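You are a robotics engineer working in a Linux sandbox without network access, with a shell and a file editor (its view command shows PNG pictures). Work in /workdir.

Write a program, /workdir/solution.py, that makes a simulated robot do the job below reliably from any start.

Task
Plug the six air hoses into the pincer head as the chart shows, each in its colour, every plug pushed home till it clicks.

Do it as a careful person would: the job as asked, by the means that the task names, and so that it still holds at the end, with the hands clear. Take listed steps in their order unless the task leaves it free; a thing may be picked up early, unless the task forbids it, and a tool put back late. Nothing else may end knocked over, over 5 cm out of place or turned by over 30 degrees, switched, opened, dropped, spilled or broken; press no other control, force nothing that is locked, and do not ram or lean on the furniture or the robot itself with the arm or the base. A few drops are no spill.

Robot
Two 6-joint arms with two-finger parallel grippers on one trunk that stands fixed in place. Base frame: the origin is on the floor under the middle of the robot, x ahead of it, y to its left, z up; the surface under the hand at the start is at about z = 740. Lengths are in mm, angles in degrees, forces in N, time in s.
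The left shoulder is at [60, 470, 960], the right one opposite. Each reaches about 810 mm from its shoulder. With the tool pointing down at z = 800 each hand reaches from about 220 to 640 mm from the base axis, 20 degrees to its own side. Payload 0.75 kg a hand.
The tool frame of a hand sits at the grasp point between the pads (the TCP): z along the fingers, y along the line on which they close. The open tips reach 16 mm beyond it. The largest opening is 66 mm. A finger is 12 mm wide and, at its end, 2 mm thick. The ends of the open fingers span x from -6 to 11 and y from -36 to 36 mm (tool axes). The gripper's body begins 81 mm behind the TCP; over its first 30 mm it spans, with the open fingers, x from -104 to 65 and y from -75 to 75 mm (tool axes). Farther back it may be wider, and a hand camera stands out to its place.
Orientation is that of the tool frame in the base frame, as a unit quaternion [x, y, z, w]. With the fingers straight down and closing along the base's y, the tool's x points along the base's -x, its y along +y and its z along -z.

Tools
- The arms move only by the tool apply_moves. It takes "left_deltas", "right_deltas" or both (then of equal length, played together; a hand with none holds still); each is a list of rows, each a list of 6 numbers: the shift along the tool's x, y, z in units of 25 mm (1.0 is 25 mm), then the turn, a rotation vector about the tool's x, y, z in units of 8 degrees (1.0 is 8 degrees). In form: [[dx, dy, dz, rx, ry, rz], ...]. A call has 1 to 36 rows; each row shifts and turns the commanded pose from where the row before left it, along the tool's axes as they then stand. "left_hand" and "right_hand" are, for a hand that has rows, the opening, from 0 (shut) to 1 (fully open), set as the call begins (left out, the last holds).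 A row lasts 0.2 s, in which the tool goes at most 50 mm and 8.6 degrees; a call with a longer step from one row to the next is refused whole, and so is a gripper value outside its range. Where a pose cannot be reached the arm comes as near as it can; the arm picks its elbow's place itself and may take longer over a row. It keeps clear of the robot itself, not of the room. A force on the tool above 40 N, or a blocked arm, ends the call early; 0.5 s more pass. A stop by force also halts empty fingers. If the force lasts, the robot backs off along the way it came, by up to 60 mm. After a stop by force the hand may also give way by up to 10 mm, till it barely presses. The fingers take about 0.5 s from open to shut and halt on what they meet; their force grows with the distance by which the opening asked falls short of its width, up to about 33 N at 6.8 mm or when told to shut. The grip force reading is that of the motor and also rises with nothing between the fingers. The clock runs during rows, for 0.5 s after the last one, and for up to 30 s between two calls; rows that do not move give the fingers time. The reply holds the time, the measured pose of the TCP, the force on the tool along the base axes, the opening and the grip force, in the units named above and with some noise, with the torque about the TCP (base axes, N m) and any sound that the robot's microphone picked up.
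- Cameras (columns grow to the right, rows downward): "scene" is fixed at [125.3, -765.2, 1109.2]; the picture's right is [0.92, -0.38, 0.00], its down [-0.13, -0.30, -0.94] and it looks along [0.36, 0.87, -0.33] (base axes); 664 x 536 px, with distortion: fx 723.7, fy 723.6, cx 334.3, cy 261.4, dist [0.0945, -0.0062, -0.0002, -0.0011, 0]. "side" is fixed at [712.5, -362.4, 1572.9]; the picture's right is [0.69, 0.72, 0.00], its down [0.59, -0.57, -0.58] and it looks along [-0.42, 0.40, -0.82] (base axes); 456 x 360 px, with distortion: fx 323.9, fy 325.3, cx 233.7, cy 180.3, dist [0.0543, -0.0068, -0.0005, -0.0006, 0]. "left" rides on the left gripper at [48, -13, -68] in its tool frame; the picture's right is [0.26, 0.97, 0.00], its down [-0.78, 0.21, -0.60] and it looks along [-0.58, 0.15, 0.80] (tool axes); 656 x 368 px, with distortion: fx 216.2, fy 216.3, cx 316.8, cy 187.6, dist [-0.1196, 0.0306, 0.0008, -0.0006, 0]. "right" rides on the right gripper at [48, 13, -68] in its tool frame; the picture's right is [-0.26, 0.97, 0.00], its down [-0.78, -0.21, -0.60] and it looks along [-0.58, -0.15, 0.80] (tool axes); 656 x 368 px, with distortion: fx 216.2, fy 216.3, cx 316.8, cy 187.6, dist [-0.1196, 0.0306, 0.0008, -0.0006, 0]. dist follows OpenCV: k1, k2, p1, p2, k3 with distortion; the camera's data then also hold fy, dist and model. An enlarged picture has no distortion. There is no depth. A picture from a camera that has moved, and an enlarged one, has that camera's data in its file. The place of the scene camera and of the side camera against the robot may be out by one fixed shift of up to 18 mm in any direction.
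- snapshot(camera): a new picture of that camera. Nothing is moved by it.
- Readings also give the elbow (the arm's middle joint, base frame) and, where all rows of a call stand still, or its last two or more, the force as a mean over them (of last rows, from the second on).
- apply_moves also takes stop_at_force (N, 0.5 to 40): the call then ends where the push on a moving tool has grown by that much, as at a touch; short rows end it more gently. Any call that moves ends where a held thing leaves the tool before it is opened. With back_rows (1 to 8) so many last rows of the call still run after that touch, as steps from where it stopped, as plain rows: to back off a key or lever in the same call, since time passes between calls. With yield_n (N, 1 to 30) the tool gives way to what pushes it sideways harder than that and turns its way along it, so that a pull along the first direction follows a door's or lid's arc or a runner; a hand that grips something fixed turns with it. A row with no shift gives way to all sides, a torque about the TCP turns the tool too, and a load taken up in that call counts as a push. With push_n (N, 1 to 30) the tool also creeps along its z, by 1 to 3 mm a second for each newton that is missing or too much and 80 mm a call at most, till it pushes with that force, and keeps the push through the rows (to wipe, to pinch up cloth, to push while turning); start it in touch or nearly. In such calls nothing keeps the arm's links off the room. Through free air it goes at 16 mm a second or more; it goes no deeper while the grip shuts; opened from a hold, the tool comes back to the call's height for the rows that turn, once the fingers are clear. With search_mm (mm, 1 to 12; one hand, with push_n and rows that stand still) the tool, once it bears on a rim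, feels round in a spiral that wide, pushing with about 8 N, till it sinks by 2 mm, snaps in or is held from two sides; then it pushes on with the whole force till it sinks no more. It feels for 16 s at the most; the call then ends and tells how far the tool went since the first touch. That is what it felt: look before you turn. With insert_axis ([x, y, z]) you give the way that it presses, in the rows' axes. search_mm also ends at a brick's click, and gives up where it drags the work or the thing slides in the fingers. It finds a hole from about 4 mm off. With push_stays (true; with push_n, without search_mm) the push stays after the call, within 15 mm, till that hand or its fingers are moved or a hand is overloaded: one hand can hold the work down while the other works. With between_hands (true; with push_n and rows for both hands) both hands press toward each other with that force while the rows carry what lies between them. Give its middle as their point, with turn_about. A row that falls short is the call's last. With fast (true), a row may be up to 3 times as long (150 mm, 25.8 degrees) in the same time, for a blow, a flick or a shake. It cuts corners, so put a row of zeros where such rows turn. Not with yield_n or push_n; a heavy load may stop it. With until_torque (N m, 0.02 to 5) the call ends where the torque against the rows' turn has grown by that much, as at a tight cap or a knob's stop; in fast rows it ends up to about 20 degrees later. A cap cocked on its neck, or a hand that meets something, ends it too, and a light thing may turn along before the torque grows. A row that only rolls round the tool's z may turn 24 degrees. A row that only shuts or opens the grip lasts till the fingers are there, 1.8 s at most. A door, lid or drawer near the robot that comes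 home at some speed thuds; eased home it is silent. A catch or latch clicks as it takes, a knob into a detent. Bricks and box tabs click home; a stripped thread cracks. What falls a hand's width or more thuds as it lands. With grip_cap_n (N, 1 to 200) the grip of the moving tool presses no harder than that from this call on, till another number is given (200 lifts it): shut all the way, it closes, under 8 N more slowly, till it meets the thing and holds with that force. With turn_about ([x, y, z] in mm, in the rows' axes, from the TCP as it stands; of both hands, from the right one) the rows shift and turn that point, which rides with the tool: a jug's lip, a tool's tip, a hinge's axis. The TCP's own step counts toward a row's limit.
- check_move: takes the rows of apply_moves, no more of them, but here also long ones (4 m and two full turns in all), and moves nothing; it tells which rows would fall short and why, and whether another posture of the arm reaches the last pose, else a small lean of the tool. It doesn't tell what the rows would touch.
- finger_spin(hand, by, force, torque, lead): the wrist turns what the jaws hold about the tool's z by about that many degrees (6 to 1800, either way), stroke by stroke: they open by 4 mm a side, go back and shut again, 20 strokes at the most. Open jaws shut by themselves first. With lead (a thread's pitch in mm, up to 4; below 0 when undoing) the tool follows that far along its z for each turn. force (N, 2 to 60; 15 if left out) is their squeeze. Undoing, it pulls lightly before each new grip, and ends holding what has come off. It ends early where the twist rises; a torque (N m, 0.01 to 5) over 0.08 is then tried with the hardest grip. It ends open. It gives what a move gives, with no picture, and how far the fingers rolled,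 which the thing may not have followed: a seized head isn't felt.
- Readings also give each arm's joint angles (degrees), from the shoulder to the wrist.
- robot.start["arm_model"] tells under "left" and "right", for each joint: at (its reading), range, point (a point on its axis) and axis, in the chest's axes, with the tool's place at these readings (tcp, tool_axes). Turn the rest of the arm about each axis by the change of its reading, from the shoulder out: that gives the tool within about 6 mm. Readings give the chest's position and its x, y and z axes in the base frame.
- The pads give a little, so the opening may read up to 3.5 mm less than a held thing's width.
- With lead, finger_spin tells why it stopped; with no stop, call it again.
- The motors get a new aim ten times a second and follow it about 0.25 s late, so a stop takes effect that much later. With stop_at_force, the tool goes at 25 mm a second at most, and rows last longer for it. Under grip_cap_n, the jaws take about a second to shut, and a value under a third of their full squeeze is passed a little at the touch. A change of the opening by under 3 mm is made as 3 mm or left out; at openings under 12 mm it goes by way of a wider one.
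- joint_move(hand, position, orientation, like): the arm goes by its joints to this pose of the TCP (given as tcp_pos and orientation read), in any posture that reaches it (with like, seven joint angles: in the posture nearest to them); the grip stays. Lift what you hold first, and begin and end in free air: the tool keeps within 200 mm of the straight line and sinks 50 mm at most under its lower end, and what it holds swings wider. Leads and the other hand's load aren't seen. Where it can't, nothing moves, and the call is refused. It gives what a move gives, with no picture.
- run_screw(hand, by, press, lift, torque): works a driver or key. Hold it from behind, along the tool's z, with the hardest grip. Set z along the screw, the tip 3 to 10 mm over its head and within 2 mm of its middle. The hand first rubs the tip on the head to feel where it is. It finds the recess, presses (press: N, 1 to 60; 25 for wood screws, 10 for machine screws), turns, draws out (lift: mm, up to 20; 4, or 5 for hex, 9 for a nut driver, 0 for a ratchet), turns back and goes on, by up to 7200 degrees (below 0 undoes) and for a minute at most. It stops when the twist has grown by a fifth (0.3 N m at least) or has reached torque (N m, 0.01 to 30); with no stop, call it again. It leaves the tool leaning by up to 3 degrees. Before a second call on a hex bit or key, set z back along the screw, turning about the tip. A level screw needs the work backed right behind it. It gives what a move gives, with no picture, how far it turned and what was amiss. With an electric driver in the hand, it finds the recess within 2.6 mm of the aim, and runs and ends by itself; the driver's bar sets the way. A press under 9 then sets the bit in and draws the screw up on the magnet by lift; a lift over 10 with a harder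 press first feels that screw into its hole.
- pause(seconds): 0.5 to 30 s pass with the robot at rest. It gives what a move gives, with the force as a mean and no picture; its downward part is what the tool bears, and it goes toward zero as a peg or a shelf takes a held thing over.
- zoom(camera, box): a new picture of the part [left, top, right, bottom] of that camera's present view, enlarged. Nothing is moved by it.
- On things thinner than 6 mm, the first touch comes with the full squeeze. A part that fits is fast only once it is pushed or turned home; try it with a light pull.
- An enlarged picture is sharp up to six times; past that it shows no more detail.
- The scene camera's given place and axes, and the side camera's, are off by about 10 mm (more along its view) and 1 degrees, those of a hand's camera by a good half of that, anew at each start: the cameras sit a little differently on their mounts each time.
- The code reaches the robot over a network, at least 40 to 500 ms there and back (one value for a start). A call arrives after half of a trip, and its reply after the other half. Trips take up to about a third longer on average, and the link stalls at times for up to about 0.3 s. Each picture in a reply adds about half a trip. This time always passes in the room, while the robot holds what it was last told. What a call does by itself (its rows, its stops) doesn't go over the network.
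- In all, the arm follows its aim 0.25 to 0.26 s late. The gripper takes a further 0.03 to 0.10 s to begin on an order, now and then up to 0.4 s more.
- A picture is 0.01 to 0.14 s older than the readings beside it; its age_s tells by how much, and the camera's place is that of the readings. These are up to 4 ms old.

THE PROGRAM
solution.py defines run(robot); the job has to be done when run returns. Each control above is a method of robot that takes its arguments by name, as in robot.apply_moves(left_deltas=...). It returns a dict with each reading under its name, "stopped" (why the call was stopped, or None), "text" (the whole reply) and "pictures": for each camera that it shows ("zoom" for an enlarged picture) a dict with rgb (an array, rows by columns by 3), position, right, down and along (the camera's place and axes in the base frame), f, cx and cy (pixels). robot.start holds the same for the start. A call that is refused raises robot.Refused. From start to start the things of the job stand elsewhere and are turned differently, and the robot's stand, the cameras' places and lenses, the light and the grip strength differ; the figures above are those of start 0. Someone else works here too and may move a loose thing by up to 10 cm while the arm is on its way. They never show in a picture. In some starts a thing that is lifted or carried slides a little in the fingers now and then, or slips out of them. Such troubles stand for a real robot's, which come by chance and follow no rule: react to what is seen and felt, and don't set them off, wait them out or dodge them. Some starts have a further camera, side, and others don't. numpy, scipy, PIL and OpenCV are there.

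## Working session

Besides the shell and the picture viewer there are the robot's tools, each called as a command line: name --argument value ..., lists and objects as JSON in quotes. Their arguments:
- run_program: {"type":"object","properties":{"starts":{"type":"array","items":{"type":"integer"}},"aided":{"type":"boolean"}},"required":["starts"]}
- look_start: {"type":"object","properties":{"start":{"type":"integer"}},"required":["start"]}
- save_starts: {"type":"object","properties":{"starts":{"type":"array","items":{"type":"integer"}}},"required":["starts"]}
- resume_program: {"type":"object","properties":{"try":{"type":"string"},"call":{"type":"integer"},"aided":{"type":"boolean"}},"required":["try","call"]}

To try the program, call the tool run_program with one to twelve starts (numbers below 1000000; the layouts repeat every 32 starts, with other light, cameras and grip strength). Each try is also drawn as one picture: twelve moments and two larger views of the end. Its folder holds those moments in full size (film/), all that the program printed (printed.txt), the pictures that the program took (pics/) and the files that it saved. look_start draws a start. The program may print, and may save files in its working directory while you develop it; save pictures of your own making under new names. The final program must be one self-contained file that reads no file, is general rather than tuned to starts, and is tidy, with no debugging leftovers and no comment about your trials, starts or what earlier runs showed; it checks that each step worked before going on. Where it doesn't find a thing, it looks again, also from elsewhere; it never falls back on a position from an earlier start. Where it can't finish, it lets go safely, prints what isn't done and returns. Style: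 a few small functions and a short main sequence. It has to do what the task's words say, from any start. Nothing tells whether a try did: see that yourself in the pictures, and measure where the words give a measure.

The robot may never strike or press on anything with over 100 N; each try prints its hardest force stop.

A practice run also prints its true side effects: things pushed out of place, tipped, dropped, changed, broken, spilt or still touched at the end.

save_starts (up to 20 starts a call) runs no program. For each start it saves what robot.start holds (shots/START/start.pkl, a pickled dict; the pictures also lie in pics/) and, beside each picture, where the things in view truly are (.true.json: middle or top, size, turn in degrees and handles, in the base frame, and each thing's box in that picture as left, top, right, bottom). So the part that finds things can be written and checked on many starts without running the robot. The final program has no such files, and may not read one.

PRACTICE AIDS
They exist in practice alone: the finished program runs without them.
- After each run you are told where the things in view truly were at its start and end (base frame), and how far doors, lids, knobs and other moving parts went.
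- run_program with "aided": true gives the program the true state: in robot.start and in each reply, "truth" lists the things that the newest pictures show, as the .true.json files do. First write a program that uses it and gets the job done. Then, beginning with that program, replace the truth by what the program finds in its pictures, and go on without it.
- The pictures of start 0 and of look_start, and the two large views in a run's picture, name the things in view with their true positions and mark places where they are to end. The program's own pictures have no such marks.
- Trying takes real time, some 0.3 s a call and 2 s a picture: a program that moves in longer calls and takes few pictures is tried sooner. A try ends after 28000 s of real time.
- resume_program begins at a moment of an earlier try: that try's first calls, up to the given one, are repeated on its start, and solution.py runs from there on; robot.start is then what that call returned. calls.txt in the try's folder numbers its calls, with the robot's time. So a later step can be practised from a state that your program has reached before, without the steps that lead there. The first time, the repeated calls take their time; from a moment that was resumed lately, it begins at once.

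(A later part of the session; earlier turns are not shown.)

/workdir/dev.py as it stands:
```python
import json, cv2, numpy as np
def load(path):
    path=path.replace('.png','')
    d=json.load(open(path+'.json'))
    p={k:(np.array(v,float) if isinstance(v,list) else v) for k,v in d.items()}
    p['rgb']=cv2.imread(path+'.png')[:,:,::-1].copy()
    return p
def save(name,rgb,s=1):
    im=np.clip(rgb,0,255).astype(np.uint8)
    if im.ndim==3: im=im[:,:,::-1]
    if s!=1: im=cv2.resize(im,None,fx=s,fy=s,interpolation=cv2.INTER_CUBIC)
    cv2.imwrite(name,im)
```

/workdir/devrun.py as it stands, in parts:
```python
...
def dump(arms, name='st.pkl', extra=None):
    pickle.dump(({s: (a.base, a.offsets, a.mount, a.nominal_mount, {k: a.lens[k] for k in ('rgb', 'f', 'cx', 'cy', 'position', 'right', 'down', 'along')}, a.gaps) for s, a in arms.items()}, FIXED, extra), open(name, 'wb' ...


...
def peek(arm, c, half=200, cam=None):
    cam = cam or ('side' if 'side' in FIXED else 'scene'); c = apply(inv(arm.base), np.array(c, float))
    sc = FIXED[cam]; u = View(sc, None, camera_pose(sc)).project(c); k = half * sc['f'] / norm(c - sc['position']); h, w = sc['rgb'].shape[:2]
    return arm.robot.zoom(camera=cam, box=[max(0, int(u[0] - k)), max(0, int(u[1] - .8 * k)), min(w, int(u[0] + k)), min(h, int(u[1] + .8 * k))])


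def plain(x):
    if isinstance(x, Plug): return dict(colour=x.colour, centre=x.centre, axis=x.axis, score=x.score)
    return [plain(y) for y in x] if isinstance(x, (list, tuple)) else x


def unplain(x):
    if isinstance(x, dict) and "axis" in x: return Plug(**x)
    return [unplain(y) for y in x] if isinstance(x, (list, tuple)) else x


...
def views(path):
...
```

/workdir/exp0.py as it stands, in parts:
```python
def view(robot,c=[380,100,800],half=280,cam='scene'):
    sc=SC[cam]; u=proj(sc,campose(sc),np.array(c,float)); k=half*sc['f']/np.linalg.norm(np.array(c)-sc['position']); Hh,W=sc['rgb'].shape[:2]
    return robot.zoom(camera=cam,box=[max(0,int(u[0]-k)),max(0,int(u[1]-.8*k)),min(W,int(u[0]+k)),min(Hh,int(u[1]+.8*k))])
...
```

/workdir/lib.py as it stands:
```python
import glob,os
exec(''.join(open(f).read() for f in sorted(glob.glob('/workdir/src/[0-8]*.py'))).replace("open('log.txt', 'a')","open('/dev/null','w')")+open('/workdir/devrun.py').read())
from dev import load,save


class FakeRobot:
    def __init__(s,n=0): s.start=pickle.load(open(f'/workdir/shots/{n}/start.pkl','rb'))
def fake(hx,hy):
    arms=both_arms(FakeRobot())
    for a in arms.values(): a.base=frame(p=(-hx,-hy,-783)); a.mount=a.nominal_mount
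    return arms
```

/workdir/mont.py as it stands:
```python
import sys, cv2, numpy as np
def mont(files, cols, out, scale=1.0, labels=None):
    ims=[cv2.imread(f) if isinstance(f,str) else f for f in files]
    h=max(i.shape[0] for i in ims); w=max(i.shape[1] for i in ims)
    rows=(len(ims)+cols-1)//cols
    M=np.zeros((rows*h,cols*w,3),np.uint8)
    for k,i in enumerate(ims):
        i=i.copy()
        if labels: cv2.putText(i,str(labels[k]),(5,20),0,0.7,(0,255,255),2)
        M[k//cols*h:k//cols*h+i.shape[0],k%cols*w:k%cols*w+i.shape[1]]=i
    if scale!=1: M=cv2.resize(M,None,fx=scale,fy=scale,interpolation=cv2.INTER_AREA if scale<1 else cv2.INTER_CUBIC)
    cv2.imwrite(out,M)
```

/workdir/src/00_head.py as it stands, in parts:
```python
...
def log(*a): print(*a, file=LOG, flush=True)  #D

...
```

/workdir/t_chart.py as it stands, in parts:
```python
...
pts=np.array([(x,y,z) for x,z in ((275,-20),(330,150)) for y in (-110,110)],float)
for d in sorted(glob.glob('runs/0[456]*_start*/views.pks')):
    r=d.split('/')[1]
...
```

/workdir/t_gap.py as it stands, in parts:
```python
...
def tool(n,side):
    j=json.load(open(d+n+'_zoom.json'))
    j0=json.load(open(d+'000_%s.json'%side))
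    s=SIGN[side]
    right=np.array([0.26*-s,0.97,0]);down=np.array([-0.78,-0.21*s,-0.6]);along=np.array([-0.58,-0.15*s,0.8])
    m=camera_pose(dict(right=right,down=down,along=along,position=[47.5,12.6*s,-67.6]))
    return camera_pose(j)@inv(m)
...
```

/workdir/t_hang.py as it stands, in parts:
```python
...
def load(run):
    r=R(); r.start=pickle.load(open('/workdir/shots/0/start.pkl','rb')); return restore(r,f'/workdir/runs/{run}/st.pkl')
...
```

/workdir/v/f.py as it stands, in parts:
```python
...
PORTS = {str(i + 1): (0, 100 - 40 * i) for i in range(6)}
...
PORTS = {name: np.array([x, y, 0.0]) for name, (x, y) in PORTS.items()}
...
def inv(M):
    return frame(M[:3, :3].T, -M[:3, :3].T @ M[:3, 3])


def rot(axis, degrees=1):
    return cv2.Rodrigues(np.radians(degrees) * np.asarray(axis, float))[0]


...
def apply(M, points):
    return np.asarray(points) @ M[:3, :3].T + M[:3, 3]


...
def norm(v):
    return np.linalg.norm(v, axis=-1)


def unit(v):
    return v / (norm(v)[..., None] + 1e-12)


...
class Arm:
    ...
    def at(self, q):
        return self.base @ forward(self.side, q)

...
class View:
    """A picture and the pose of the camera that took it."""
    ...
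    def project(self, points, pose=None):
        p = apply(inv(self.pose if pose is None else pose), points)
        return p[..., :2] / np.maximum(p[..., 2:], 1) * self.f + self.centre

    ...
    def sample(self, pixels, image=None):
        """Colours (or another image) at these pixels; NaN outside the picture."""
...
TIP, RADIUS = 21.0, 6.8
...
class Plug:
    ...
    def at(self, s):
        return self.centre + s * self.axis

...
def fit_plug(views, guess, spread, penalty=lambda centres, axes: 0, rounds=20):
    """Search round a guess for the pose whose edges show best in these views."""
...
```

```bash
cd /workdir; cat kv.py; grep "^cal\|^sight" runs/066_start1025/log.txt | cut -c1-250; python3 - <<'EOF'
from lib import *
v=views('066_start1025')
import collections
c=collections.Counter()
for t,w,e in v:
    if t in('held','above'): print(t,c[t],e[-1] if t=='above' else e[0], end=' ; ' if t=='held' else '\n')
    c[t]+=1
EOF
```

```text
# kv.py cols run:tag:index ... : kept views
import sys,cv2,numpy as np
from lib import *
from mont import mont
ims=[];names=[]
for a in sys.argv[2:]:
    r,tag,idx=a.split(':'); vs=[v for v in views(r) if v[0]==tag]
    for i in idx.split(','):
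        t,v,e=vs[int(i)]; im=v.rgb.copy()
        if tag in('held','near'): im=draw(v,e[0])
        ims.append(im[:,:,::-1].copy()); names.append(f'{r[9:]} {tag}{i}')
cols=int(sys.argv[1]); mont(ims,cols,'v/a.png',min(1,2.4/cols),names)
sight [1, 1, 1, 0, 1, 1, 1, 1, 1, 1, 1, 1, 1, 1, 1, 1]
cal left 15 [438.7 110.3 783.5] [-21.8 -29.4  -0.8   0.3  -0.4   2.5   0.2  -0.1   0.5  -4.3   0.9  -1.9   6.6   0.3   5.5   0.3   0.1   0.4] res 0.12 1.04
sight [0, 0, 1, 1, 1, 0, 1, 0, 1, 1, 1, 1]
cal right 8 [439.9  95.9 782.9] [-22.2 -15.6   0.3  -0.2   0.4   4.3   0.3   0.2  -0.5  -2.9   1.4   0.7   0.3   2.2   3.    0.3  -0.1   0. ] res 0.16 0.57
held 0 red[ 43.3 -42.5 149.2]h-113p-83s0.40 ; held 1 red[ 43.3 -42.5 149.2]h-113p-83s0.40 ; above 0 [67.  0.  0.]
held 2 red[-38.8  36.5 154.3]h157p-80s0.35 ; held 3 red[-38.8  36.5 154.3]h157p-80s0.35 ; above 1 [ 0. 20.  0.]
held 4 red[ 56.7  47.4 148.3]h114p-83s0.32 ; held 5 red[ 56.7  47.4 148.3]h114p-83s0.32 ; above 2 [67.  0.  0.]
held 6 red[-35.8  -5.6 156. ]h-156p-85s0.38 ; held 7 red[-35.8  -5.6 156. ]h-156p-85s0.38 ; above 3 [ 0. 20.  0.]
held 8 blue[131.2  41.6 148.8]h-100p-86s0.47 ; held 9 blue[131.2  41.6 148.8]h-100p-86s0.47 ; above 4 [132.   0.   0.]
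held 10 blue[-37.4 -74.9 155.9]h-169p-87s0.33 ; held 11 blue[-37.4 -74.9 155.9]h-169p-87s0.33 ; above 5 [  0. -60.   0.]
held 12 red[ 51.9 132.9 157. ]h-104p-86s0.38 ; held 13 red[ 51.9 132.9 157. ]h-104p-86s0.38 ; above 6 [67. 95.  0.]
held 14 red[-38.  -37.8 159.4]h173p-88s0.37 ; held 15 red[-38.  -37.8 159.4]h173p-88s0.37 ; above 7 [  0. -20.   0.]
held 16 red[-17.4 101.2 154.8]h-106p-87s0.36 ; held 17 red[-17.4 101.2 154.8]h-106p-87s0.36 ; above 8 [ 0. 60.  0.]
held 18 blue[127.9 147.7 141.2]h92p-84s0.38 ; held 19 blue[127.9 147.7 141.2]h92p-84s0.38 ; above 9 [132.  95.   0.]
held 20 blue[-37.4 -34.8 161.1]h27p-89s0.37 ; held 21 blue[-37.4 -34.8 161.1]h27p-89s0.37 ; above 10 [  0. -20.   0.]
held 22 blue[-14.9 142.6 157.8]h-83p-84s0.37 ; held 23 blue[-14.9 142.6 157.8]h-83p-84s0.37 ; above 11 [  0. 100.   0.]
held 24 red[  56.8 -138.2  151.5]h-71p-84s0.38 ; held 25 red[  56.8 -138.2  151.5]h-71p-84s0.38 ; above 12 [ 67. -95.   0.]
held 26 red[  47.9 -134.3  159.1]h79p-60s0.30 ; held 27 red[  47.9 -134.3  159.1]h79p-60s0.30 ; held 28 red[  55.2 -140.5  145.9]h-94p-85s0.29 ; held 29 red[  55.2 -140.5  145.9]h-94p-85s0.29 ; above 13 [ 67. -95.   0.]
held 30 red[  53.4 -136.9  147.4]h-150p-87s0.39 ; held 31 red[  53.4 -136.9  147.4]h-150p-87s0.39 ; above 14 [ 67. -95.   0.]
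held 32 red[-41.4 -20.5 160.4]h-10p-81s0.34 ; held 33 red[-41.4 -20.5 160.4]h-10p-81s0.34 ; above 15 [  0. -20.   0.]
held 34 blue[ 108.4 -135.6  140.2]h-98p-84s0.33 ; held 35 blue[ 108.4 -135.6  140.2]h-98p-84s0.33 ; above 16 [132. -95.   0.]
held 36 blue[ 112.5 -134.1  146.4]h-73p-86s0.32 ; held 37 blue[ 112.5 -134.1  146.4]h-73p-86s0.32 ; above 17 [132. -95.   0.]
held 38 blue[ 109.9 -135.1  146.5]h-102p-86s0.29 ; held 39 blue[ 109.9 -135.1  146.5]h-102p-86s0.29 ; above 18 [132. -95.   0.]
held 40 blue[ 111.1 -135.3  148.9]h-78p-88s0.39 ; held 41 blue[ 111.1 -135.3  148.9]h-78p-88s0.39 ; above 19 [132. -95.   0.]
held 42 blue[ -42.3 -103.   154.2]h170p-86s0.33 ; held 43 blue[ -42.3 -103.   154.2]h170p-86s0.33 ; above 20 [   0. -100.    0.]
```

```bash
cd /workdir; python3 kv.py 3 066_start1025:held:24,25 066_start1025:above:12 066_start1025:held:34,35 066_start1025:above:16 066_start1025:held:38,39 066_start1025:above:18  066_start1025:held:40,41 066_start1025:above:19
```

```text
(no output)
```

View /workdir/v/a.png

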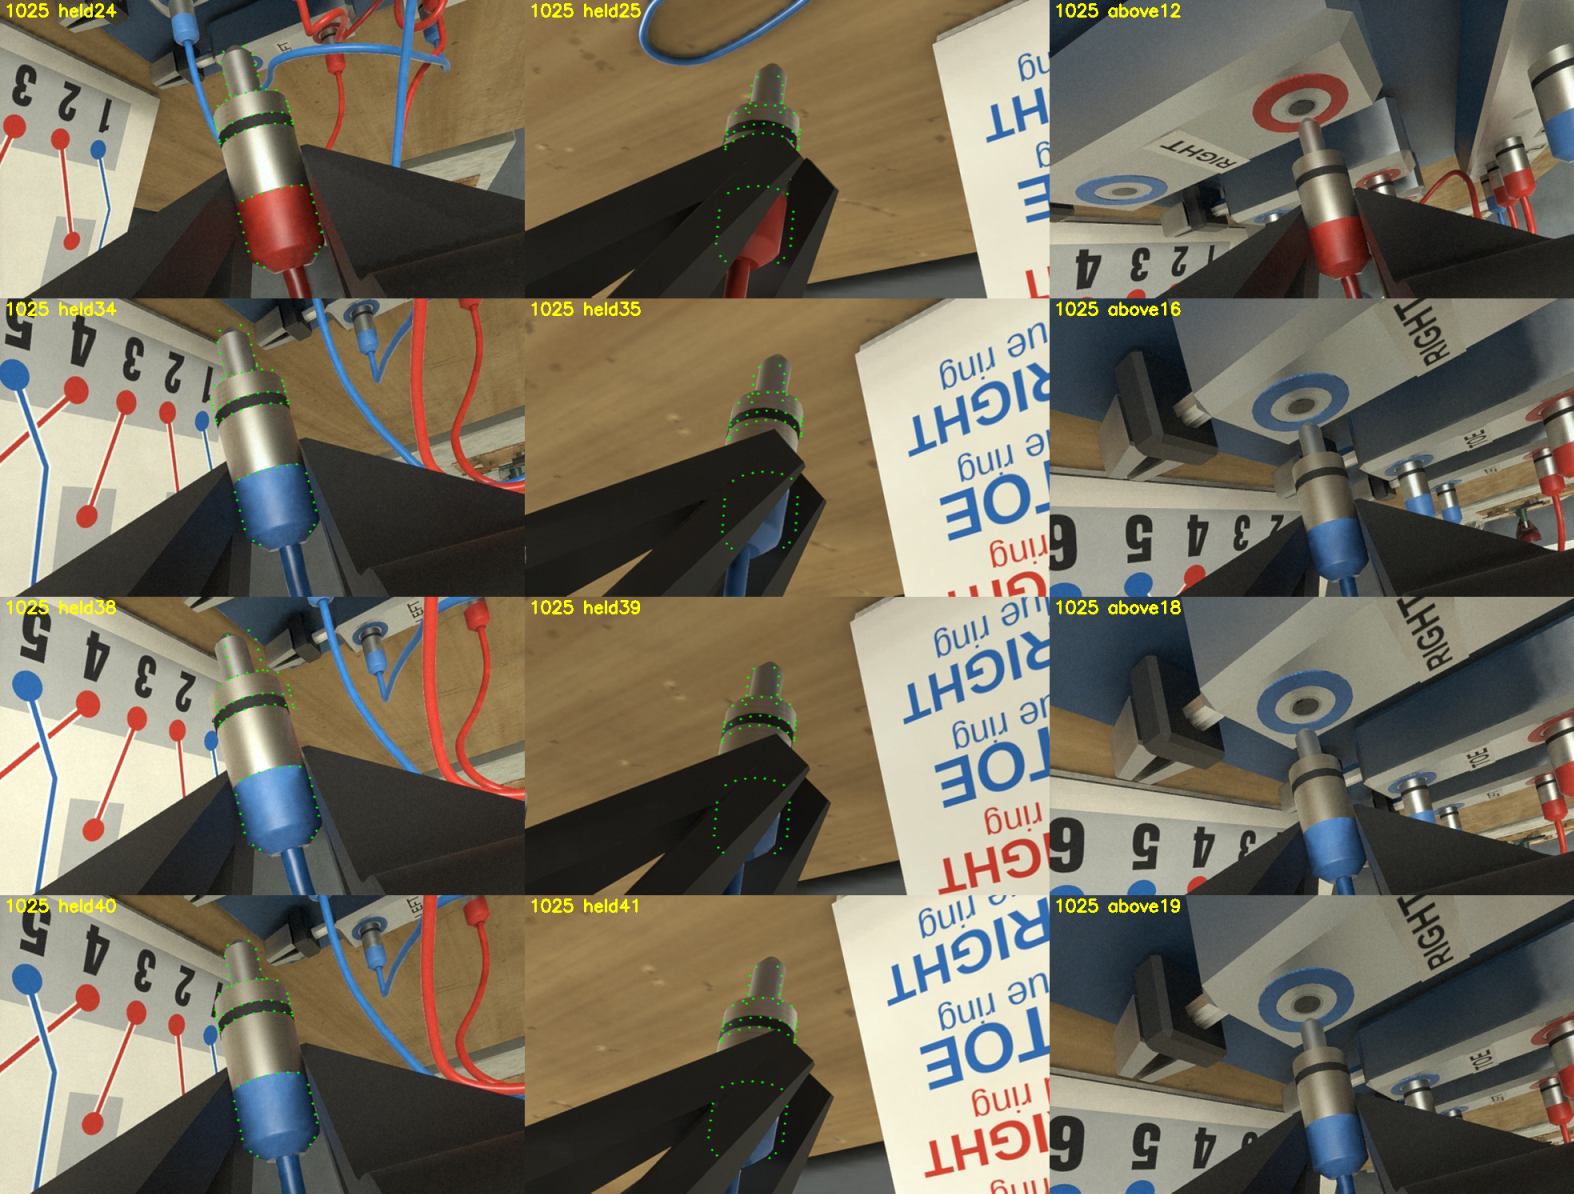

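```bash
cd /workdir; n=$(grep -n "^PORT RIGHT blue right 70 21 2448" runs/066_start1025/log.txt | cut -d: -f1); sed -n "$n,$((n+62))p" runs/066_start1025/log.txt | sed 's/ \+/ /g; s/\[ /[/g; s/ q \[.*\] w/ w/' | cut -c1-110 | tail -48; cat > meas_data.py <<'EOF'
from lib import *
import re
out=[]
for run in sorted(glob.glob('runs/057*')+glob.glob('runs/06[246]*')):
    if not os.path.exists(run+'/st.pkl') or not os.path.exists(run+'/views.pks'): continue
    st,_,_=pickle.load(open(run+'/st.pkl','rb'))
    raw=[]
    with open(run+'/views.pks','rb') as f:
        while f.peek(1):
            r=pickle.load(f)
            if r[0]=='held': raw.append(r)
    k=0;cur=None
    for l in open(run+'/log.txt'):
        w=l.split()
        if not w: continue
        if w[0]=='PORT': side,yaw,port=w[-4],float(w[-3]),' '.join(w[1:-4]); cur=None
        if w[0]=='held':
            cur=dict(run=run[5:],k=k,side=side,yaw=yaw,port=port,raw=raw[2*k:2*k+2],tool=raw[2*k][4]@inv(st[side][2]),pecks=0,res=None,stands=None); k+=1; out.append(cur)
        if w[0]=='PECK' and cur: cur['pecks']+=1
        if w[0]=='started' and cur: cur['res']=np.array(l[l.index('[')+1:l.index(']')].split(),float)
        if w[0]=='stands' and cur: cur['stands']=float(w[1])
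    assert 2*k==len(raw),run
pickle.dump(out,open('meas.pkl','wb')); print(len(out))
EOF
python3 meas_data.py
```

```text
 r 2471.8 p [131.7 -100.2 40.6] e [-1.4 -1. -1.6] F [-7.2 -4.4 3.7] w 12.2 
 r 2473.9 p [132.2 -98.8 42.6] e [-0.8 0.4 0.4] F [-6.8 -5.2 2.9] w 12.2 
 r 2476.1 p [133.3 -99.5 41.5] e [0.2 -0.3 -0.7] F [-7.3 -5.5 2.1] w 12.2 
 r 2477.6 p [133.9 -98.7 37.6] e [0.8 0.5 1.4] F [-4.8 -3.5 3.5] w 12.2 
 r 2479.2 p [134.2 -98.2 37.4] e [3.4 2.9 11.3] F [-4.9 -3.6 7.5] w 12.2 
 press 4 sunk 0.2 [0. 0. 0.] 0
 r 2480.7 p [134.2 -97.7 37.9] e [0.3 1. 0.5] F [-2.7 -2.1 2.5] w 12.6 
 press 0 sunk -0.3 [-0. -0. 0.] 0
PECK 2.2 0.0 [3.7 1.8 -1.3]
 r 2482.9 p [129.7 -98.5 40.5] e [-2.3 -1.2 -1.7] F [-5.8 -4.7 3.1] w 12.6 
 r 2485.1 p [131.8 -97.4 42.5] e [-0.1 -0.1 0.3] F [-6.9 -4.5 3.8] w 12.6 
 r 2486.8 p [132.9 -96.1 37.3] e [1. 1.2 1.2] F [-7. -4.9 4.2] w 12.6 
 r 2488.4 p [133.4 -95.7 37.1] e [3.5 2.7 11.3] F [-6.3 -4.8 8.2] w 12.6 
 press 4 sunk 0.3 [0. 0. 0.] 0
 r 2489.9 p [133.1 -95.2 37.4] e [0.2 0.9 0.4] F [-5. -3.6 3.8] w 12.6 
 press 0 sunk -0.1 [-0. -0. 0.] 0
PECK 2.2 60.0 [2.5 4.3 -1.7]
 r 2492.1 p [129.7 -99.2 39.9] e [0. -1.9 -2.3] F [-5.8 -5.1 2.5] w 12.6 
 r 2494.2 p [129.9 -98. 41.1] e [0.2 -0.7 -1. ] F [-5.2 -2.6 2.2] w 12.6 
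 r 2496.4 p [128.5 -97.1 42.8] e [-1.2 0.2 0.6] F [-6.6 -4.2 2.8] w 12.6 
 r 2498.5 p [130.2 -97.3 43. ] e [0.4 -0. 0.9] F [-5.3 -4.7 3.3] w 12.6 
 r 2500.3 p [130.5 -96.8 37.1] e [0.8 0.5 0.9] F [-6.1 -4.2 3.3] w 12.6 
 r 2501.8 p [130.9 -96.3 36.8] e [3.5 2.8 11.2] F [-3.9 -3.3 6.7] w 12.6 
 press 4 sunk 0.3 [0. 0. 0.] 0
 r 2503.4 p [131. -95.9 38. ] e [0.5 0.9 1.2] F [-1.1 -1. 2. ] w 12.6 
 press 0 sunk -0.9 [-0. -0. 0.] 0
PECK 2.2 120.0 [0.4 3.8 -1.1]
 r 2505.6 p [127.4 -100.3 40.8] e [-1.2 -1.1 -1.3] F [-4.8 -3.6 3.3] w 12.6 
 r 2507.7 p [128.4 -99.3 41.2] e [-0.2 -0.1 -1. ] F [-6.2 -4.6 3.2] w 12.6 
 r 2509.3 p [130.9 -98.4 38.9] e [2.3 0.8 2.7] F [-2.4 -2.3 2. ] w 12.6 
 r 2510.8 p [130.8 -98.5 36.3] e [2.9 2.2 8.8] F [1.3 -0.4 4.8] w 12.6 
 press 4 sunk 2.6 [0. 0. 0.] 0
 r 2512.4 p [131. -98.4 36.4] e [0.1 -0. 0.1] F [-3. -2.8 2.7] w 12.6 
 press 0 sunk 2.5 [0. 0. 0.] 0
 r 2513.9 p [131. -98.7 35.9] e [6.1 4.5 21.3] F [-2.9 -3. 11.2] w 12.6 
 press 8 sunk 0.5 [0. 0. 0.] 0
 r 2515.5 p [131.1 -99.4 35.3] e [10.3 5.5 31.3] F [-3.8 -4.6 14.9] w 12.6 
 press 12 sunk 1.1 [-0. 0.2 0. ] 0
 r 2519.7 p [131.6 -102.5 27.1] e [10.8 2.4 23.7] F [0. -1.9 12.2] w 12.2 
 press 12 sunk 9.3 [-0. 0.2 0. ] 2
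 r 2521.2 p [131.9 -100.5 26.8] e [0.9 -2. -0.3] F [-6.6 -5.3 4.8] w 12.2 
 press 0 sunk 9.6 [-0. 0. 0.] 0
started [1.4 -1.3 -12.4]
 r 2522.8 p [130.3 -98.6 25.6] e [-1.6 1.9 -1.2] F [-4.6 -3.4 3.4] w 28.3 
 r 2524.2 p [117.4 -112.8 34.8] e [-6.6 4.6 -16.3] F [8.3 6. -4.2] w 28.3 
 r 2525.6 p [111.9 -131.9 61.7] e [-5.7 4.3 -14.9] F [7.8 5. -4. ] w 28.3 
 r 2526.7 p [109. -141.5 74.9] e [-5.4 4.1 -14.5] F [7.8 3.7 -4.3] w 28.3 
stands 2.10
652
```

```bash
cd /workdir; cat > meas_eval.py <<'EOF'
from lib import *
import sys,time
from multiprocessing import Pool
D=pickle.load(open('meas.pkl','rb'))
def vw(r): return View(dict(rgb=cv2.imdecode(r[1],1)[:,:,::-1].copy(),f=r[2],cx=r[3][0],cy=r[3][1]),None,r[4])
def one(d):
    views=[vw(r) for r in d['raw']]; tool=d['tool']; plug=unplain(d['raw'][0][5])[0]
    bp=lambda centres, axes: (apply(inv(tool), centres)[:, 1] / 8) ** 2 + (axes @ tool[:3, 1] / 0.3) ** 2
    best=lambda fits:max(fits,key=lambda f:f.score)
    own=best(fit_plug(views[:1],plug,s,bp) for s in ((1,.03),(2.5,.1)))
    oth=best(fit_plug(views[1:],plug,s) for s in ((1,.03),(2.,.05)))
    return [plain(p) for p in (plug,own,oth)]
if __name__=='__main__':
    with Pool(2) as p: R=p.map(one,D,10)
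    pickle.dump(R,open('meas_r.pkl','wb'))
EOF
time OMP_NUM_THREADS=1 python3 meas_eval.py
```

```text
real	3m51.612s
user	7m30.140s
sys	0m2.234s
```

```bash
cd /workdir; cat > meas_an.py <<'EOF'
from lib import *
np.set_printoptions(precision=2)
D=pickle.load(open('meas.pkl','rb'));R=pickle.load(open('meas_r.pkl','rb'))
rows=[]
for d,r in zip(D,R):
    both,own,oth=unplain(r); eye=d['raw'][0][4][:3,3]; eye2=d['raw'][1][4][:3,3]
    ray=unit(both.at(TIP)-eye); ah=unit(ray*[1,1,0]); ray2=unit(both.at(TIP)-eye2)
    d.update(both=both,own=own,oth=oth,ray=ray,ah=ah,ray2=ray2)
    d['dd']=(own.at(TIP)-both.at(TIP))@ray
    d['dc']=(own.centre-both.centre)@ray
    d['dang']=np.degrees(np.cross(both.axis,own.axis))@d['tool'][:3,1]
    d['dang2']=np.degrees(np.cross(both.axis,oth.axis))@d['tool'][:3,1]
    d['epi']=(oth.at(10)-own.at(10))@unit(np.cross(ray,ray2))
    d['sep']=np.degrees(np.arccos(ray@ray2))
ok=[d for d in D if d['res'] is not None and d['stands'] and d['stands']<1.5 and -9<d['res'][2]<-5]
if __name__=='__main__':
    print(len(D),len(ok))
    for k in ('dd','dc','dang','dang2','epi','sep'):
        v=np.array([d[k] for d in ok]); print(k,v.mean().round(2),v.std().round(2),np.percentile(v,[1,10,50,90,99]))
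    for k in ('both','own'):
        e=np.array([[(d['res']+d[k].at(TIP)-d['both'].at(TIP))@u for u in (d['ah'],np.cross(Z,d['ah']),Z)] for d in ok]); print(k,e.mean(0),e.std(0),np.percentile(abs(e-np.median(e,0)),[50,90,99],axis=0).T)
    for w in (0,.2,.4,.6,.8,1):
        e=np.array([[(d['res']+w*(d['own'].at(TIP)-d['both'].at(TIP)))@u for u in (d['ah'],np.cross(Z,d['ah']),Z)] for d in ok]); print(w,e.mean(0),e.std(0))
    for d in D:
        if d['pecks']: print(d['run'],d['port'],d['side'][0],'pecks',d['pecks'],'res',None if d['res'] is None else np.array([d['res']@d['ah'],d['res']@np.cross(Z,d['ah']),d['res'][2]]),d['stands'],'dd %.1f dc %.1f ang %.1f %.1f epi %.1f sep %.0f s %.2f %.2f %.2f'%(d['dd'],d['dc'],d['dang'],d['dang2'],d['epi'],d['sep'],d['both'].score,d['own'].score,d['oth'].score))
EOF
python3 meas_an.py
```

```text
652 637
dd 0.01 0.84 [-1.84 -1.07  0.01  1.03  1.88]
dc 0.99 1.1 [-1.52 -0.25  0.97  2.16  4.12]
dang 3.02 2.13 [-1.93  0.59  2.93  5.47  9.06]
dang2 -0.67 1.52 [-5.04 -2.44 -0.55  1.08  2.52]
epi -0.2 0.52 [-1.29 -0.8  -0.24  0.43  1.37]
sep 84.95 13.18 [ 55.28  70.94  88.96 100.44 104.41]
both [ 0.07  0.07 -7.16] [0.82 0.5  0.48] [[0.46 1.29 2.63]
 [0.31 0.79 1.25]
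 [0.4  0.74 1.1 ]]
own [-0.21  0.06 -7.69] [1.06 0.53 0.67] [[0.68 1.71 2.77]
 [0.34 0.8  1.42]
 [0.45 1.08 1.71]]
0 [ 0.07  0.07 -7.16] [0.82 0.5  0.48]
0.2 [ 0.01  0.07 -7.27] [0.81 0.5  0.48]
0.4 [-0.04  0.07 -7.37] [0.83 0.5  0.51]
0.6 [-0.1   0.07 -7.48] [0.88 0.51 0.55]
0.8 [-0.15  0.06 -7.58] [0.96 0.52 0.6 ]
1 [-0.21  0.06 -7.69] [1.06 0.53 0.67]
062_start117 2 r pecks 2 res [ 1.7  0.9 -8.1] 0.98 dd -1.0 dc 0.9 ang 5.8 0.9 epi -0.9 sep 59 s 0.42 0.56 0.50
062_start119 LEFT blue l pecks 1 res [ 0.19  0.7  -8.4 ] 0.75 dd 1.0 dc 1.9 ang 2.5 -2.1 epi -0.2 sep 106 s 0.50 0.55 0.49
062_start123 5 r pecks 3 res [ 2.42 -0.09 -6.6 ] 0.82 dd 0.6 dc 1.1 ang 1.3 -3.9 epi 0.7 sep 104 s 0.46 0.62 0.45
064_start129 TOE red r pecks 1 res [ 1.01 -1.62 -5.5 ] 1.09 dd 0.1 dc -0.5 ang -1.9 -4.2 epi 0.8 sep 77 s 0.42 0.66 0.41
064_start129 TOE red l pecks 2 res [-0.11  0.57 -6.8 ] 1.17 dd -0.3 dc 1.5 ang 5.3 0.6 epi 0.7 sep 89 s 0.38 0.57 0.34
064_start129 3 r pecks 4 res [-2.1  -0.68 -7.7 ] 0.92 dd -0.2 dc 1.0 ang 3.4 -3.9 epi 0.6 sep 74 s 0.37 0.61 0.39
064_start129 LEFT blue l pecks 1 res [ 7.   -0.52 -6.8 ] 3.44 dd 2.1 dc 3.2 ang 3.6 -0.2 epi 0.1 sep 101 s 0.50 0.55 0.57
064_start131 6 l pecks 2 res [ 0.45 -0.03 -6.7 ] 1.05 dd 3.2 dc 3.1 ang -0.3 -5.4 epi -1.3 sep 76 s 0.31 0.43 0.50
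064_start150 2 l pecks 2 res [ 0.34  0.61 -6.8 ] 1.03 dd 1.5 dc 3.2 ang 4.6 -2.1 epi -1.0 sep 86 s 0.35 0.50 0.34
064_start150 1 l pecks 1 res [ 3.03  0.73 -7.  ] 0.87 dd -1.2 dc 0.5 ang 4.9 -3.5 epi -0.8 sep 85 s 0.35 0.49 0.37
064_start150 RIGHT red r pecks 1 res [ 1.68 -0.27 -6.5 ] 0.43 dd 0.0 dc 0.9 ang 2.7 -2.9 epi -0.3 sep 93 s 0.48 0.66 0.37
064_start159 2 l pecks 1 res [ 3.35  0.45 -6.5 ] 1.11 dd 0.0 dc 1.4 ang 3.9 -1.3 epi -0.3 sep 86 s 0.46 0.53 0.44
066_start1025 TOE red r pecks 2 res [ 4.4   1.24 -5.9 ] 0.87 dd 0.5 dc -0.8 ang -4.1 -6.4 epi 1.5 sep 77 s 0.40 0.69 0.34
066_start1025 TOE red l pecks 1 res [ 2.57  0.38 -6.  ] 1.09 dd 0.1 dc 2.7 ang 7.4 -0.8 epi 0.4 sep 95 s 0.32 0.54 0.31
066_start1025 LEFT blue l pecks 3 res [-1.46  0.7  -6.5 ] 0.91 dd 3.2 dc 4.7 ang 4.4 -2.2 epi -0.8 sep 103 s 0.38 0.53 0.46
066_start1025 RIGHT red r pecks 3 res None None dd 0.0 dc 0.1 ang 0.3 -1.7 epi 0.5 sep 91 s 0.38 0.67 0.38
066_start1025 RIGHT red r pecks 6 res [ -1.16  -3.85 -13.5 ] 2.46 dd -0.7 dc -0.4 ang 1.4 -4.7 epi 1.1 sep 89 s 0.29 0.60 0.38
066_start1025 RIGHT blue r pecks 4 res [ -0.49  -1.85 -12.4 ] 2.1 dd 0.2 dc -0.1 ang -0.7 -8.2 epi 0.7 sep 83 s 0.33 0.49 0.34
066_start1025 RIGHT blue r pecks 1 res [  1.52  -4.64 -13.9 ] 2.29 dd 1.1 dc -0.2 ang -4.0 -6.7 epi 1.0 sep 81 s 0.32 0.53 0.34
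066_start1025 RIGHT blue r pecks 2 res [  1.67  -0.81 -17.3 ] 2.08 dd -0.3 dc -0.1 ang 0.9 -3.9 epi 0.9 sep 82 s 0.29 0.48 0.35
066_start1029 TOE red r pecks 4 res [-0.84  0.81 -7.  ] 0.67 dd -0.3 dc 0.8 ang 3.3 -0.8 epi -0.2 sep 86 s 0.49 0.64 0.42
066_start1029 LEFT red l pecks 8 res [  0.34  -1.89 -21.3 ] 0.5 dd 0.0 dc 0.9 ang 2.7 0.1 epi 0.1 sep 87 s 0.47 0.58 0.45
066_start1029 2 l pecks 1 res [ 1.52  0.08 -7.5 ] 0.95 dd 0.4 dc 1.2 ang 2.5 -1.4 epi -0.2 sep 87 s 0.48 0.57 0.43
066_start1031 RIGHT red r pecks 4 res [  2.13   9.87 -20.3 ] 2.08 dd -0.6 dc 0.8 ang 4.2 -2.5 epi -0.7 sep 101 s 0.40 0.66 0.35
066_start1046 RIGHT blue r pecks 13 res None None dd 0.1 dc 0.2 ang 0.4 -0.7 epi 0.3 sep 85 s 0.47 0.60 0.39
066_start1059 5 r pecks 2 res [ 1.78  0.61 -7.  ] 0.77 dd 0.2 dc 2.4 ang 7.0 0.1 epi -0.8 sep 74 s 0.46 0.60 0.53
```

```bash
cd /workdir; cat > above_data.py <<'EOF'
from lib import *
import re
out=[]
for run in sorted(glob.glob('runs/057*')+glob.glob('runs/06[246]*')):
    if not os.path.exists(run+'/st.pkl') or not os.path.exists(run+'/views.pks'): continue
    st,_,_=pickle.load(open(run+'/st.pkl','rb'))
    raw=[]
    with open(run+'/views.pks','rb') as f:
        while f.peek(1):
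            r=pickle.load(f)
            if r[0]=='above': raw.append(r)
    k=0;cur=None;ns={}
    for l in open(run+'/log.txt'):
        w=l.split()
        if not w: continue
        if w[0]=='cal': ns[w[1]]=int(w[2])
        if w[0]=='PORT': side,yaw,port=w[-4],float(w[-3]),' '.join(w[1:-4]); cur=None
        if w[0]=='above':
            cur=dict(run=run[5:],k=k,side=side,yaw=yaw,port=port,raw=raw[k],tool=raw[k][4]@inv(st[side][2]),pecks=0,res=None,stands=None,n=ns[side]); k+=1; out.append(cur)
        if w[0]=='PECK' and cur: cur['pecks']+=1
        if w[0]=='started' and cur: cur['res']=np.array(l[l.index('[')+1:l.index(']')].split(),float)
        if w[0]=='stands' and cur: cur['stands']=float(w[1])
    assert k==len(raw),run
pickle.dump(out,open('above.pkl','wb')); print(len(out))
EOF
python3 above_data.py; cat > above_an.py <<'EOF'
from lib import *
np.set_printoptions(precision=2)
D=pickle.load(open('above.pkl','rb'))
def vw(r): return View(dict(rgb=cv2.imdecode(r[1],1)[:,:,::-1].copy(),f=r[2],cx=r[3][0],cy=r[3][1]),None,r[4])
def hole_at(view,port):
    g=np.arange(-7,7.01,.2); middles=PORTS[port]+np.stack(np.meshgrid(g,g,[0]),-1).reshape(-1,1,3)
    rim=np.array([rot(Z,a)@X for a in range(0,360,20)])
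    inner,outer=(np.nan_to_num(view.sample(view.project(middles+r*rim))).min(-1) for r in (2.6,3.9))
    c=np.log((outer+12)/(inner+12)); s=np.tanh(c/.5).mean(1)
    i=np.argsort(-s)[:6]
    return middles[i,0].mean(0)-PORTS[port],s[i[0]]
for d in D:
    v=vw(d['raw']); d['off'],d['s']=hole_at(v,d['port']); ray=unit(PORTS[d['port']]-v.eye); d['ah']=unit(ray*[1,1,0]); d['el']=np.degrees(np.arcsin(-ray[2]))
    d['B']=np.array([d['ah'],np.cross(Z,d['ah']),Z])
ok=[d for d in D if d['res'] is not None and d['stands'] and d['stands']<1.5 and -9<d['res'][2]<-5]
print('s',np.percentile([d['s'] for d in D],[1,5,50,95]),'el',np.percentile([d['el'] for d in D],[1,50,99]))
ok=[d for d in ok if d['s']>.45]
o=np.array([d['B']@d['off'] for d in ok]); r=np.array([d['B']@d['res'] for d in ok])
print(len(ok),o.mean(0),o.std(0),r.std(0),(r-o).std(0)); print(np.corrcoef(np.c_[o[:,:2],r].T))
for d in D:
    if d['pecks'] or norm(d['off'])>3 or d['run'].endswith('1025'): print(d['run'],d['port'],d['side'][0],d['n'],'pecks',d['pecks'],'res',None if d['res'] is None else d['B']@d['res'],d['stands'],'off',(d['B']@d['off'])[:2],'%.2f'%d['s'])
EOF
python3 above_an.py
```

```text
647
s [0.31 0.52 0.75 0.87] el [16.42 30.63 37.78]
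620 [0.08 0.04 0.  ] [0.68 0.42 0.  ] [0.79 0.5  0.48] [1.03 0.61 0.48]
[[ 1.   -0.36  0.03  0.02 -0.01]
 [-0.36  1.   -0.02  0.13 -0.02]
 [ 0.03 -0.02  1.    0.11  0.04]
 [ 0.02  0.13  0.11  1.   -0.05]
 [-0.01 -0.02  0.04 -0.05  1.  ]]
057_start105 TOE blue r 15 pecks 0 res [-0.26  0.11 -6.6 ] 0.64 off [ 8.94 -3.72] 0.43
057_start105 5 l 14 pecks 0 res [ 0.69 -0.42 -7.  ] 0.61 off [-1.81 -3.87] 0.31
057_start110 RIGHT red r 15 pecks 0 res [ 0.59  1.32 -7.3 ] 0.55 off [ 3.45 -6.42] 0.46
057_start113 LEFT red l 13 pecks 0 res [ 1.87  0.14 -7.9 ] 0.93 off [ 3.97 -8.86] 0.44
057_start113 2 r 15 pecks 0 res [-0.15  0.37 -6.9 ] 0.38 off [4.48 0.36] 0.49
057_start113 1 r 15 pecks 0 res [-0.8  -0.22 -7.6 ] 0.45 off [4.77 6.66] 0.39
057_start113 1 l 13 pecks 0 res [ 1.12 -0.43 -6.7 ] 0.96 off [8.59 3.82] 0.25
057_start113 1 l 13 pecks 0 res [ 1.97  0.12 -7.2 ] 1.01 off [1.4  5.06] 0.28
057_start113 1 l 13 pecks 0 res [ 1.38 -0.31 -8.  ] 0.97 off [4.27 0.43] 0.30
057_start113 1 l 13 pecks 0 res [ 1.43 -0.45 -6.9 ] 1.03 off [-2.3   5.37] 0.25
062_start111 RIGHT red r 16 pecks 0 res [ 0.83  0.46 -6.8 ] 0.99 off [ 7.94 -5.56] 0.52
062_start117 2 r 16 pecks 2 res [ 1.7  0.9 -8.1] 0.98 off [-0.28 -0.1 ] 0.65
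062_start119 LEFT blue l 16 pecks 1 res [ 0.18  0.7  -8.4 ] 0.75 off [0.5  0.01] 0.87
062_start123 5 r 15 pecks 3 res [ 2.42 -0.1  -6.6 ] 0.82 off [ 0.24 -0.01] 0.56
062_start145 5 l 14 pecks 0 res [-0.79 -0.25 -7.2 ] 0.67 off [8.13 0.07] 0.47
064_start129 TOE red r 8 pecks 1 res [ 1.04 -1.6  -5.5 ] 1.09 off [0.43 0.74] 0.81
064_start129 TOE red l 15 pecks 2 res [-0.11  0.57 -6.8 ] 1.17 off [-0.76 -0.05] 0.45
064_start129 3 r 8 pecks 4 res [-2.09 -0.69 -7.7 ] 0.92 off [0.74 0.25] 0.77
064_start129 LEFT blue l 15 pecks 1 res [ 6.98 -0.69 -6.8 ] 3.44 off [ 0.18 -0.13] 0.86
064_start131 6 l 15 pecks 2 res [ 0.45 -0.03 -6.7 ] 1.05 off [0.46 0.19] 0.63
064_start150 2 l 14 pecks 2 res [ 0.33  0.62 -6.8 ] 1.03 off [0.59 0.18] 0.73
064_start150 1 l 14 pecks 1 res [ 3.02  0.76 -7.  ] 0.87 off [0.68 0.35] 0.53
064_start150 RIGHT red r 7 pecks 1 res [ 1.69 -0.22 -6.5 ] 0.43 off [ 0.43 -0.09] 0.76
064_start159 2 l 16 pecks 1 res [ 3.36  0.36 -6.5 ] 1.11 off [0.78 0.61] 0.53
066_start1025 TOE red r 8 pecks 2 res [ 4.42  1.14 -5.9 ] 0.87 off [1.42 1.05] 0.72
066_start1025 3 l 15 pecks 0 res [ 0.18 -0.26 -7.1 ] 0.98 off [-0.42  0.12] 0.64
066_start1025 TOE red l 15 pecks 1 res [ 2.57  0.39 -6.  ] 1.09 off [ 0.99 -0.14] 0.60
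066_start1025 3 r 8 pecks 0 res [ 0.04  0.63 -7.7 ] 0.61 off [0.35 0.07] 0.87
066_start1025 TOE blue l 15 pecks 0 res [ 0.62  0.14 -6.9 ] 0.95 off [0.28 0.54] 0.53
066_start1025 5 r 8 pecks 0 res [ 1.61  0.75 -8.  ] 0.71 off [1.47 0.31] 0.72
066_start1025 LEFT red l 15 pecks 0 res [-0.21 -0.45 -7.  ] 0.8 off [ 0.06 -0.36] 0.80
066_start1025 4 r 8 pecks 0 res [ 0.71  0.46 -7.6 ] 0.87 off [0.34 0.13] 0.77
066_start1025 2 l 15 pecks 0 res [-0.36 -0.06 -7.4 ] 0.72 off [-0.62 -0.16] 0.74
066_start1025 LEFT blue l 15 pecks 3 res [-1.46  0.69 -6.5 ] 0.91 off [1.04 0.11] 0.85
066_start1025 4 r 8 pecks 0 res [-0.38 -0.33 -6.9 ] 0.97 off [0.5  0.27] 0.87
066_start1025 1 l 15 pecks 0 res [-0.14  0.17 -7.  ] 0.85 off [-0.57 -0.29] 0.79
066_start1025 RIGHT red r 8 pecks 3 res None None off [0.67 0.53] 0.80
066_start1025 RIGHT red r 8 pecks 6 res [ -1.18  -3.85 -13.5 ] 2.46 off [0.35 0.22] 0.79
066_start1025 RIGHT red r 8 pecks 0 res [-0.61  0.85 -6.5 ] 0.72 off [0.48 0.34] 0.80
066_start1025 4 l 15 pecks 0 res [ 0.19 -0.11 -6.4 ] 0.92 off [-0.38 -0.14] 0.82
066_start1025 RIGHT blue r 8 pecks 4 res [ -0.5   -1.84 -12.4 ] 2.1 off [0.04 0.36] 0.77
066_start1025 RIGHT blue r 8 pecks 1 res [  1.44  -4.67 -13.9 ] 2.29 off [0.27 0.41] 0.85
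066_start1025 RIGHT blue r 8 pecks 2 res [  1.67  -0.81 -17.3 ] 2.08 off [0.21 0.45] 0.84
066_start1025 RIGHT blue r 8 pecks 0 res [-0.41  0.35 -7.5 ] 0.74 off [-0.24  0.44] 0.83
066_start1025 6 l 15 pecks 0 res [ 0.01 -0.82 -6.9 ] 1.07 off [ 0.68 -0.17] 0.81
066_start1029 TOE red r 14 pecks 4 res [-0.88  0.77 -7.  ] 0.67 off [-0.28  0.03] 0.84
066_start1029 LEFT red l 15 pecks 8 res [  0.32  -1.89 -21.3 ] 0.5 off [-0.48 -0.46] 0.56
066_start1029 2 l 15 pecks 1 res [ 1.53  0.06 -7.5 ] 0.95 off [0.23 0.21] 0.56
066_start1031 RIGHT red r 15 pecks 4 res [  2.05   9.89 -20.3 ] 2.08 off [-0.29 -0.16] 0.85
066_start1046 RIGHT blue r 9 pecks 13 res None None off [-0.39 -0.12] 0.65
066_start1059 5 r 16 pecks 2 res [ 1.78  0.62 -7.  ] 0.77 off [-0.56 -0.21] 0.65
```

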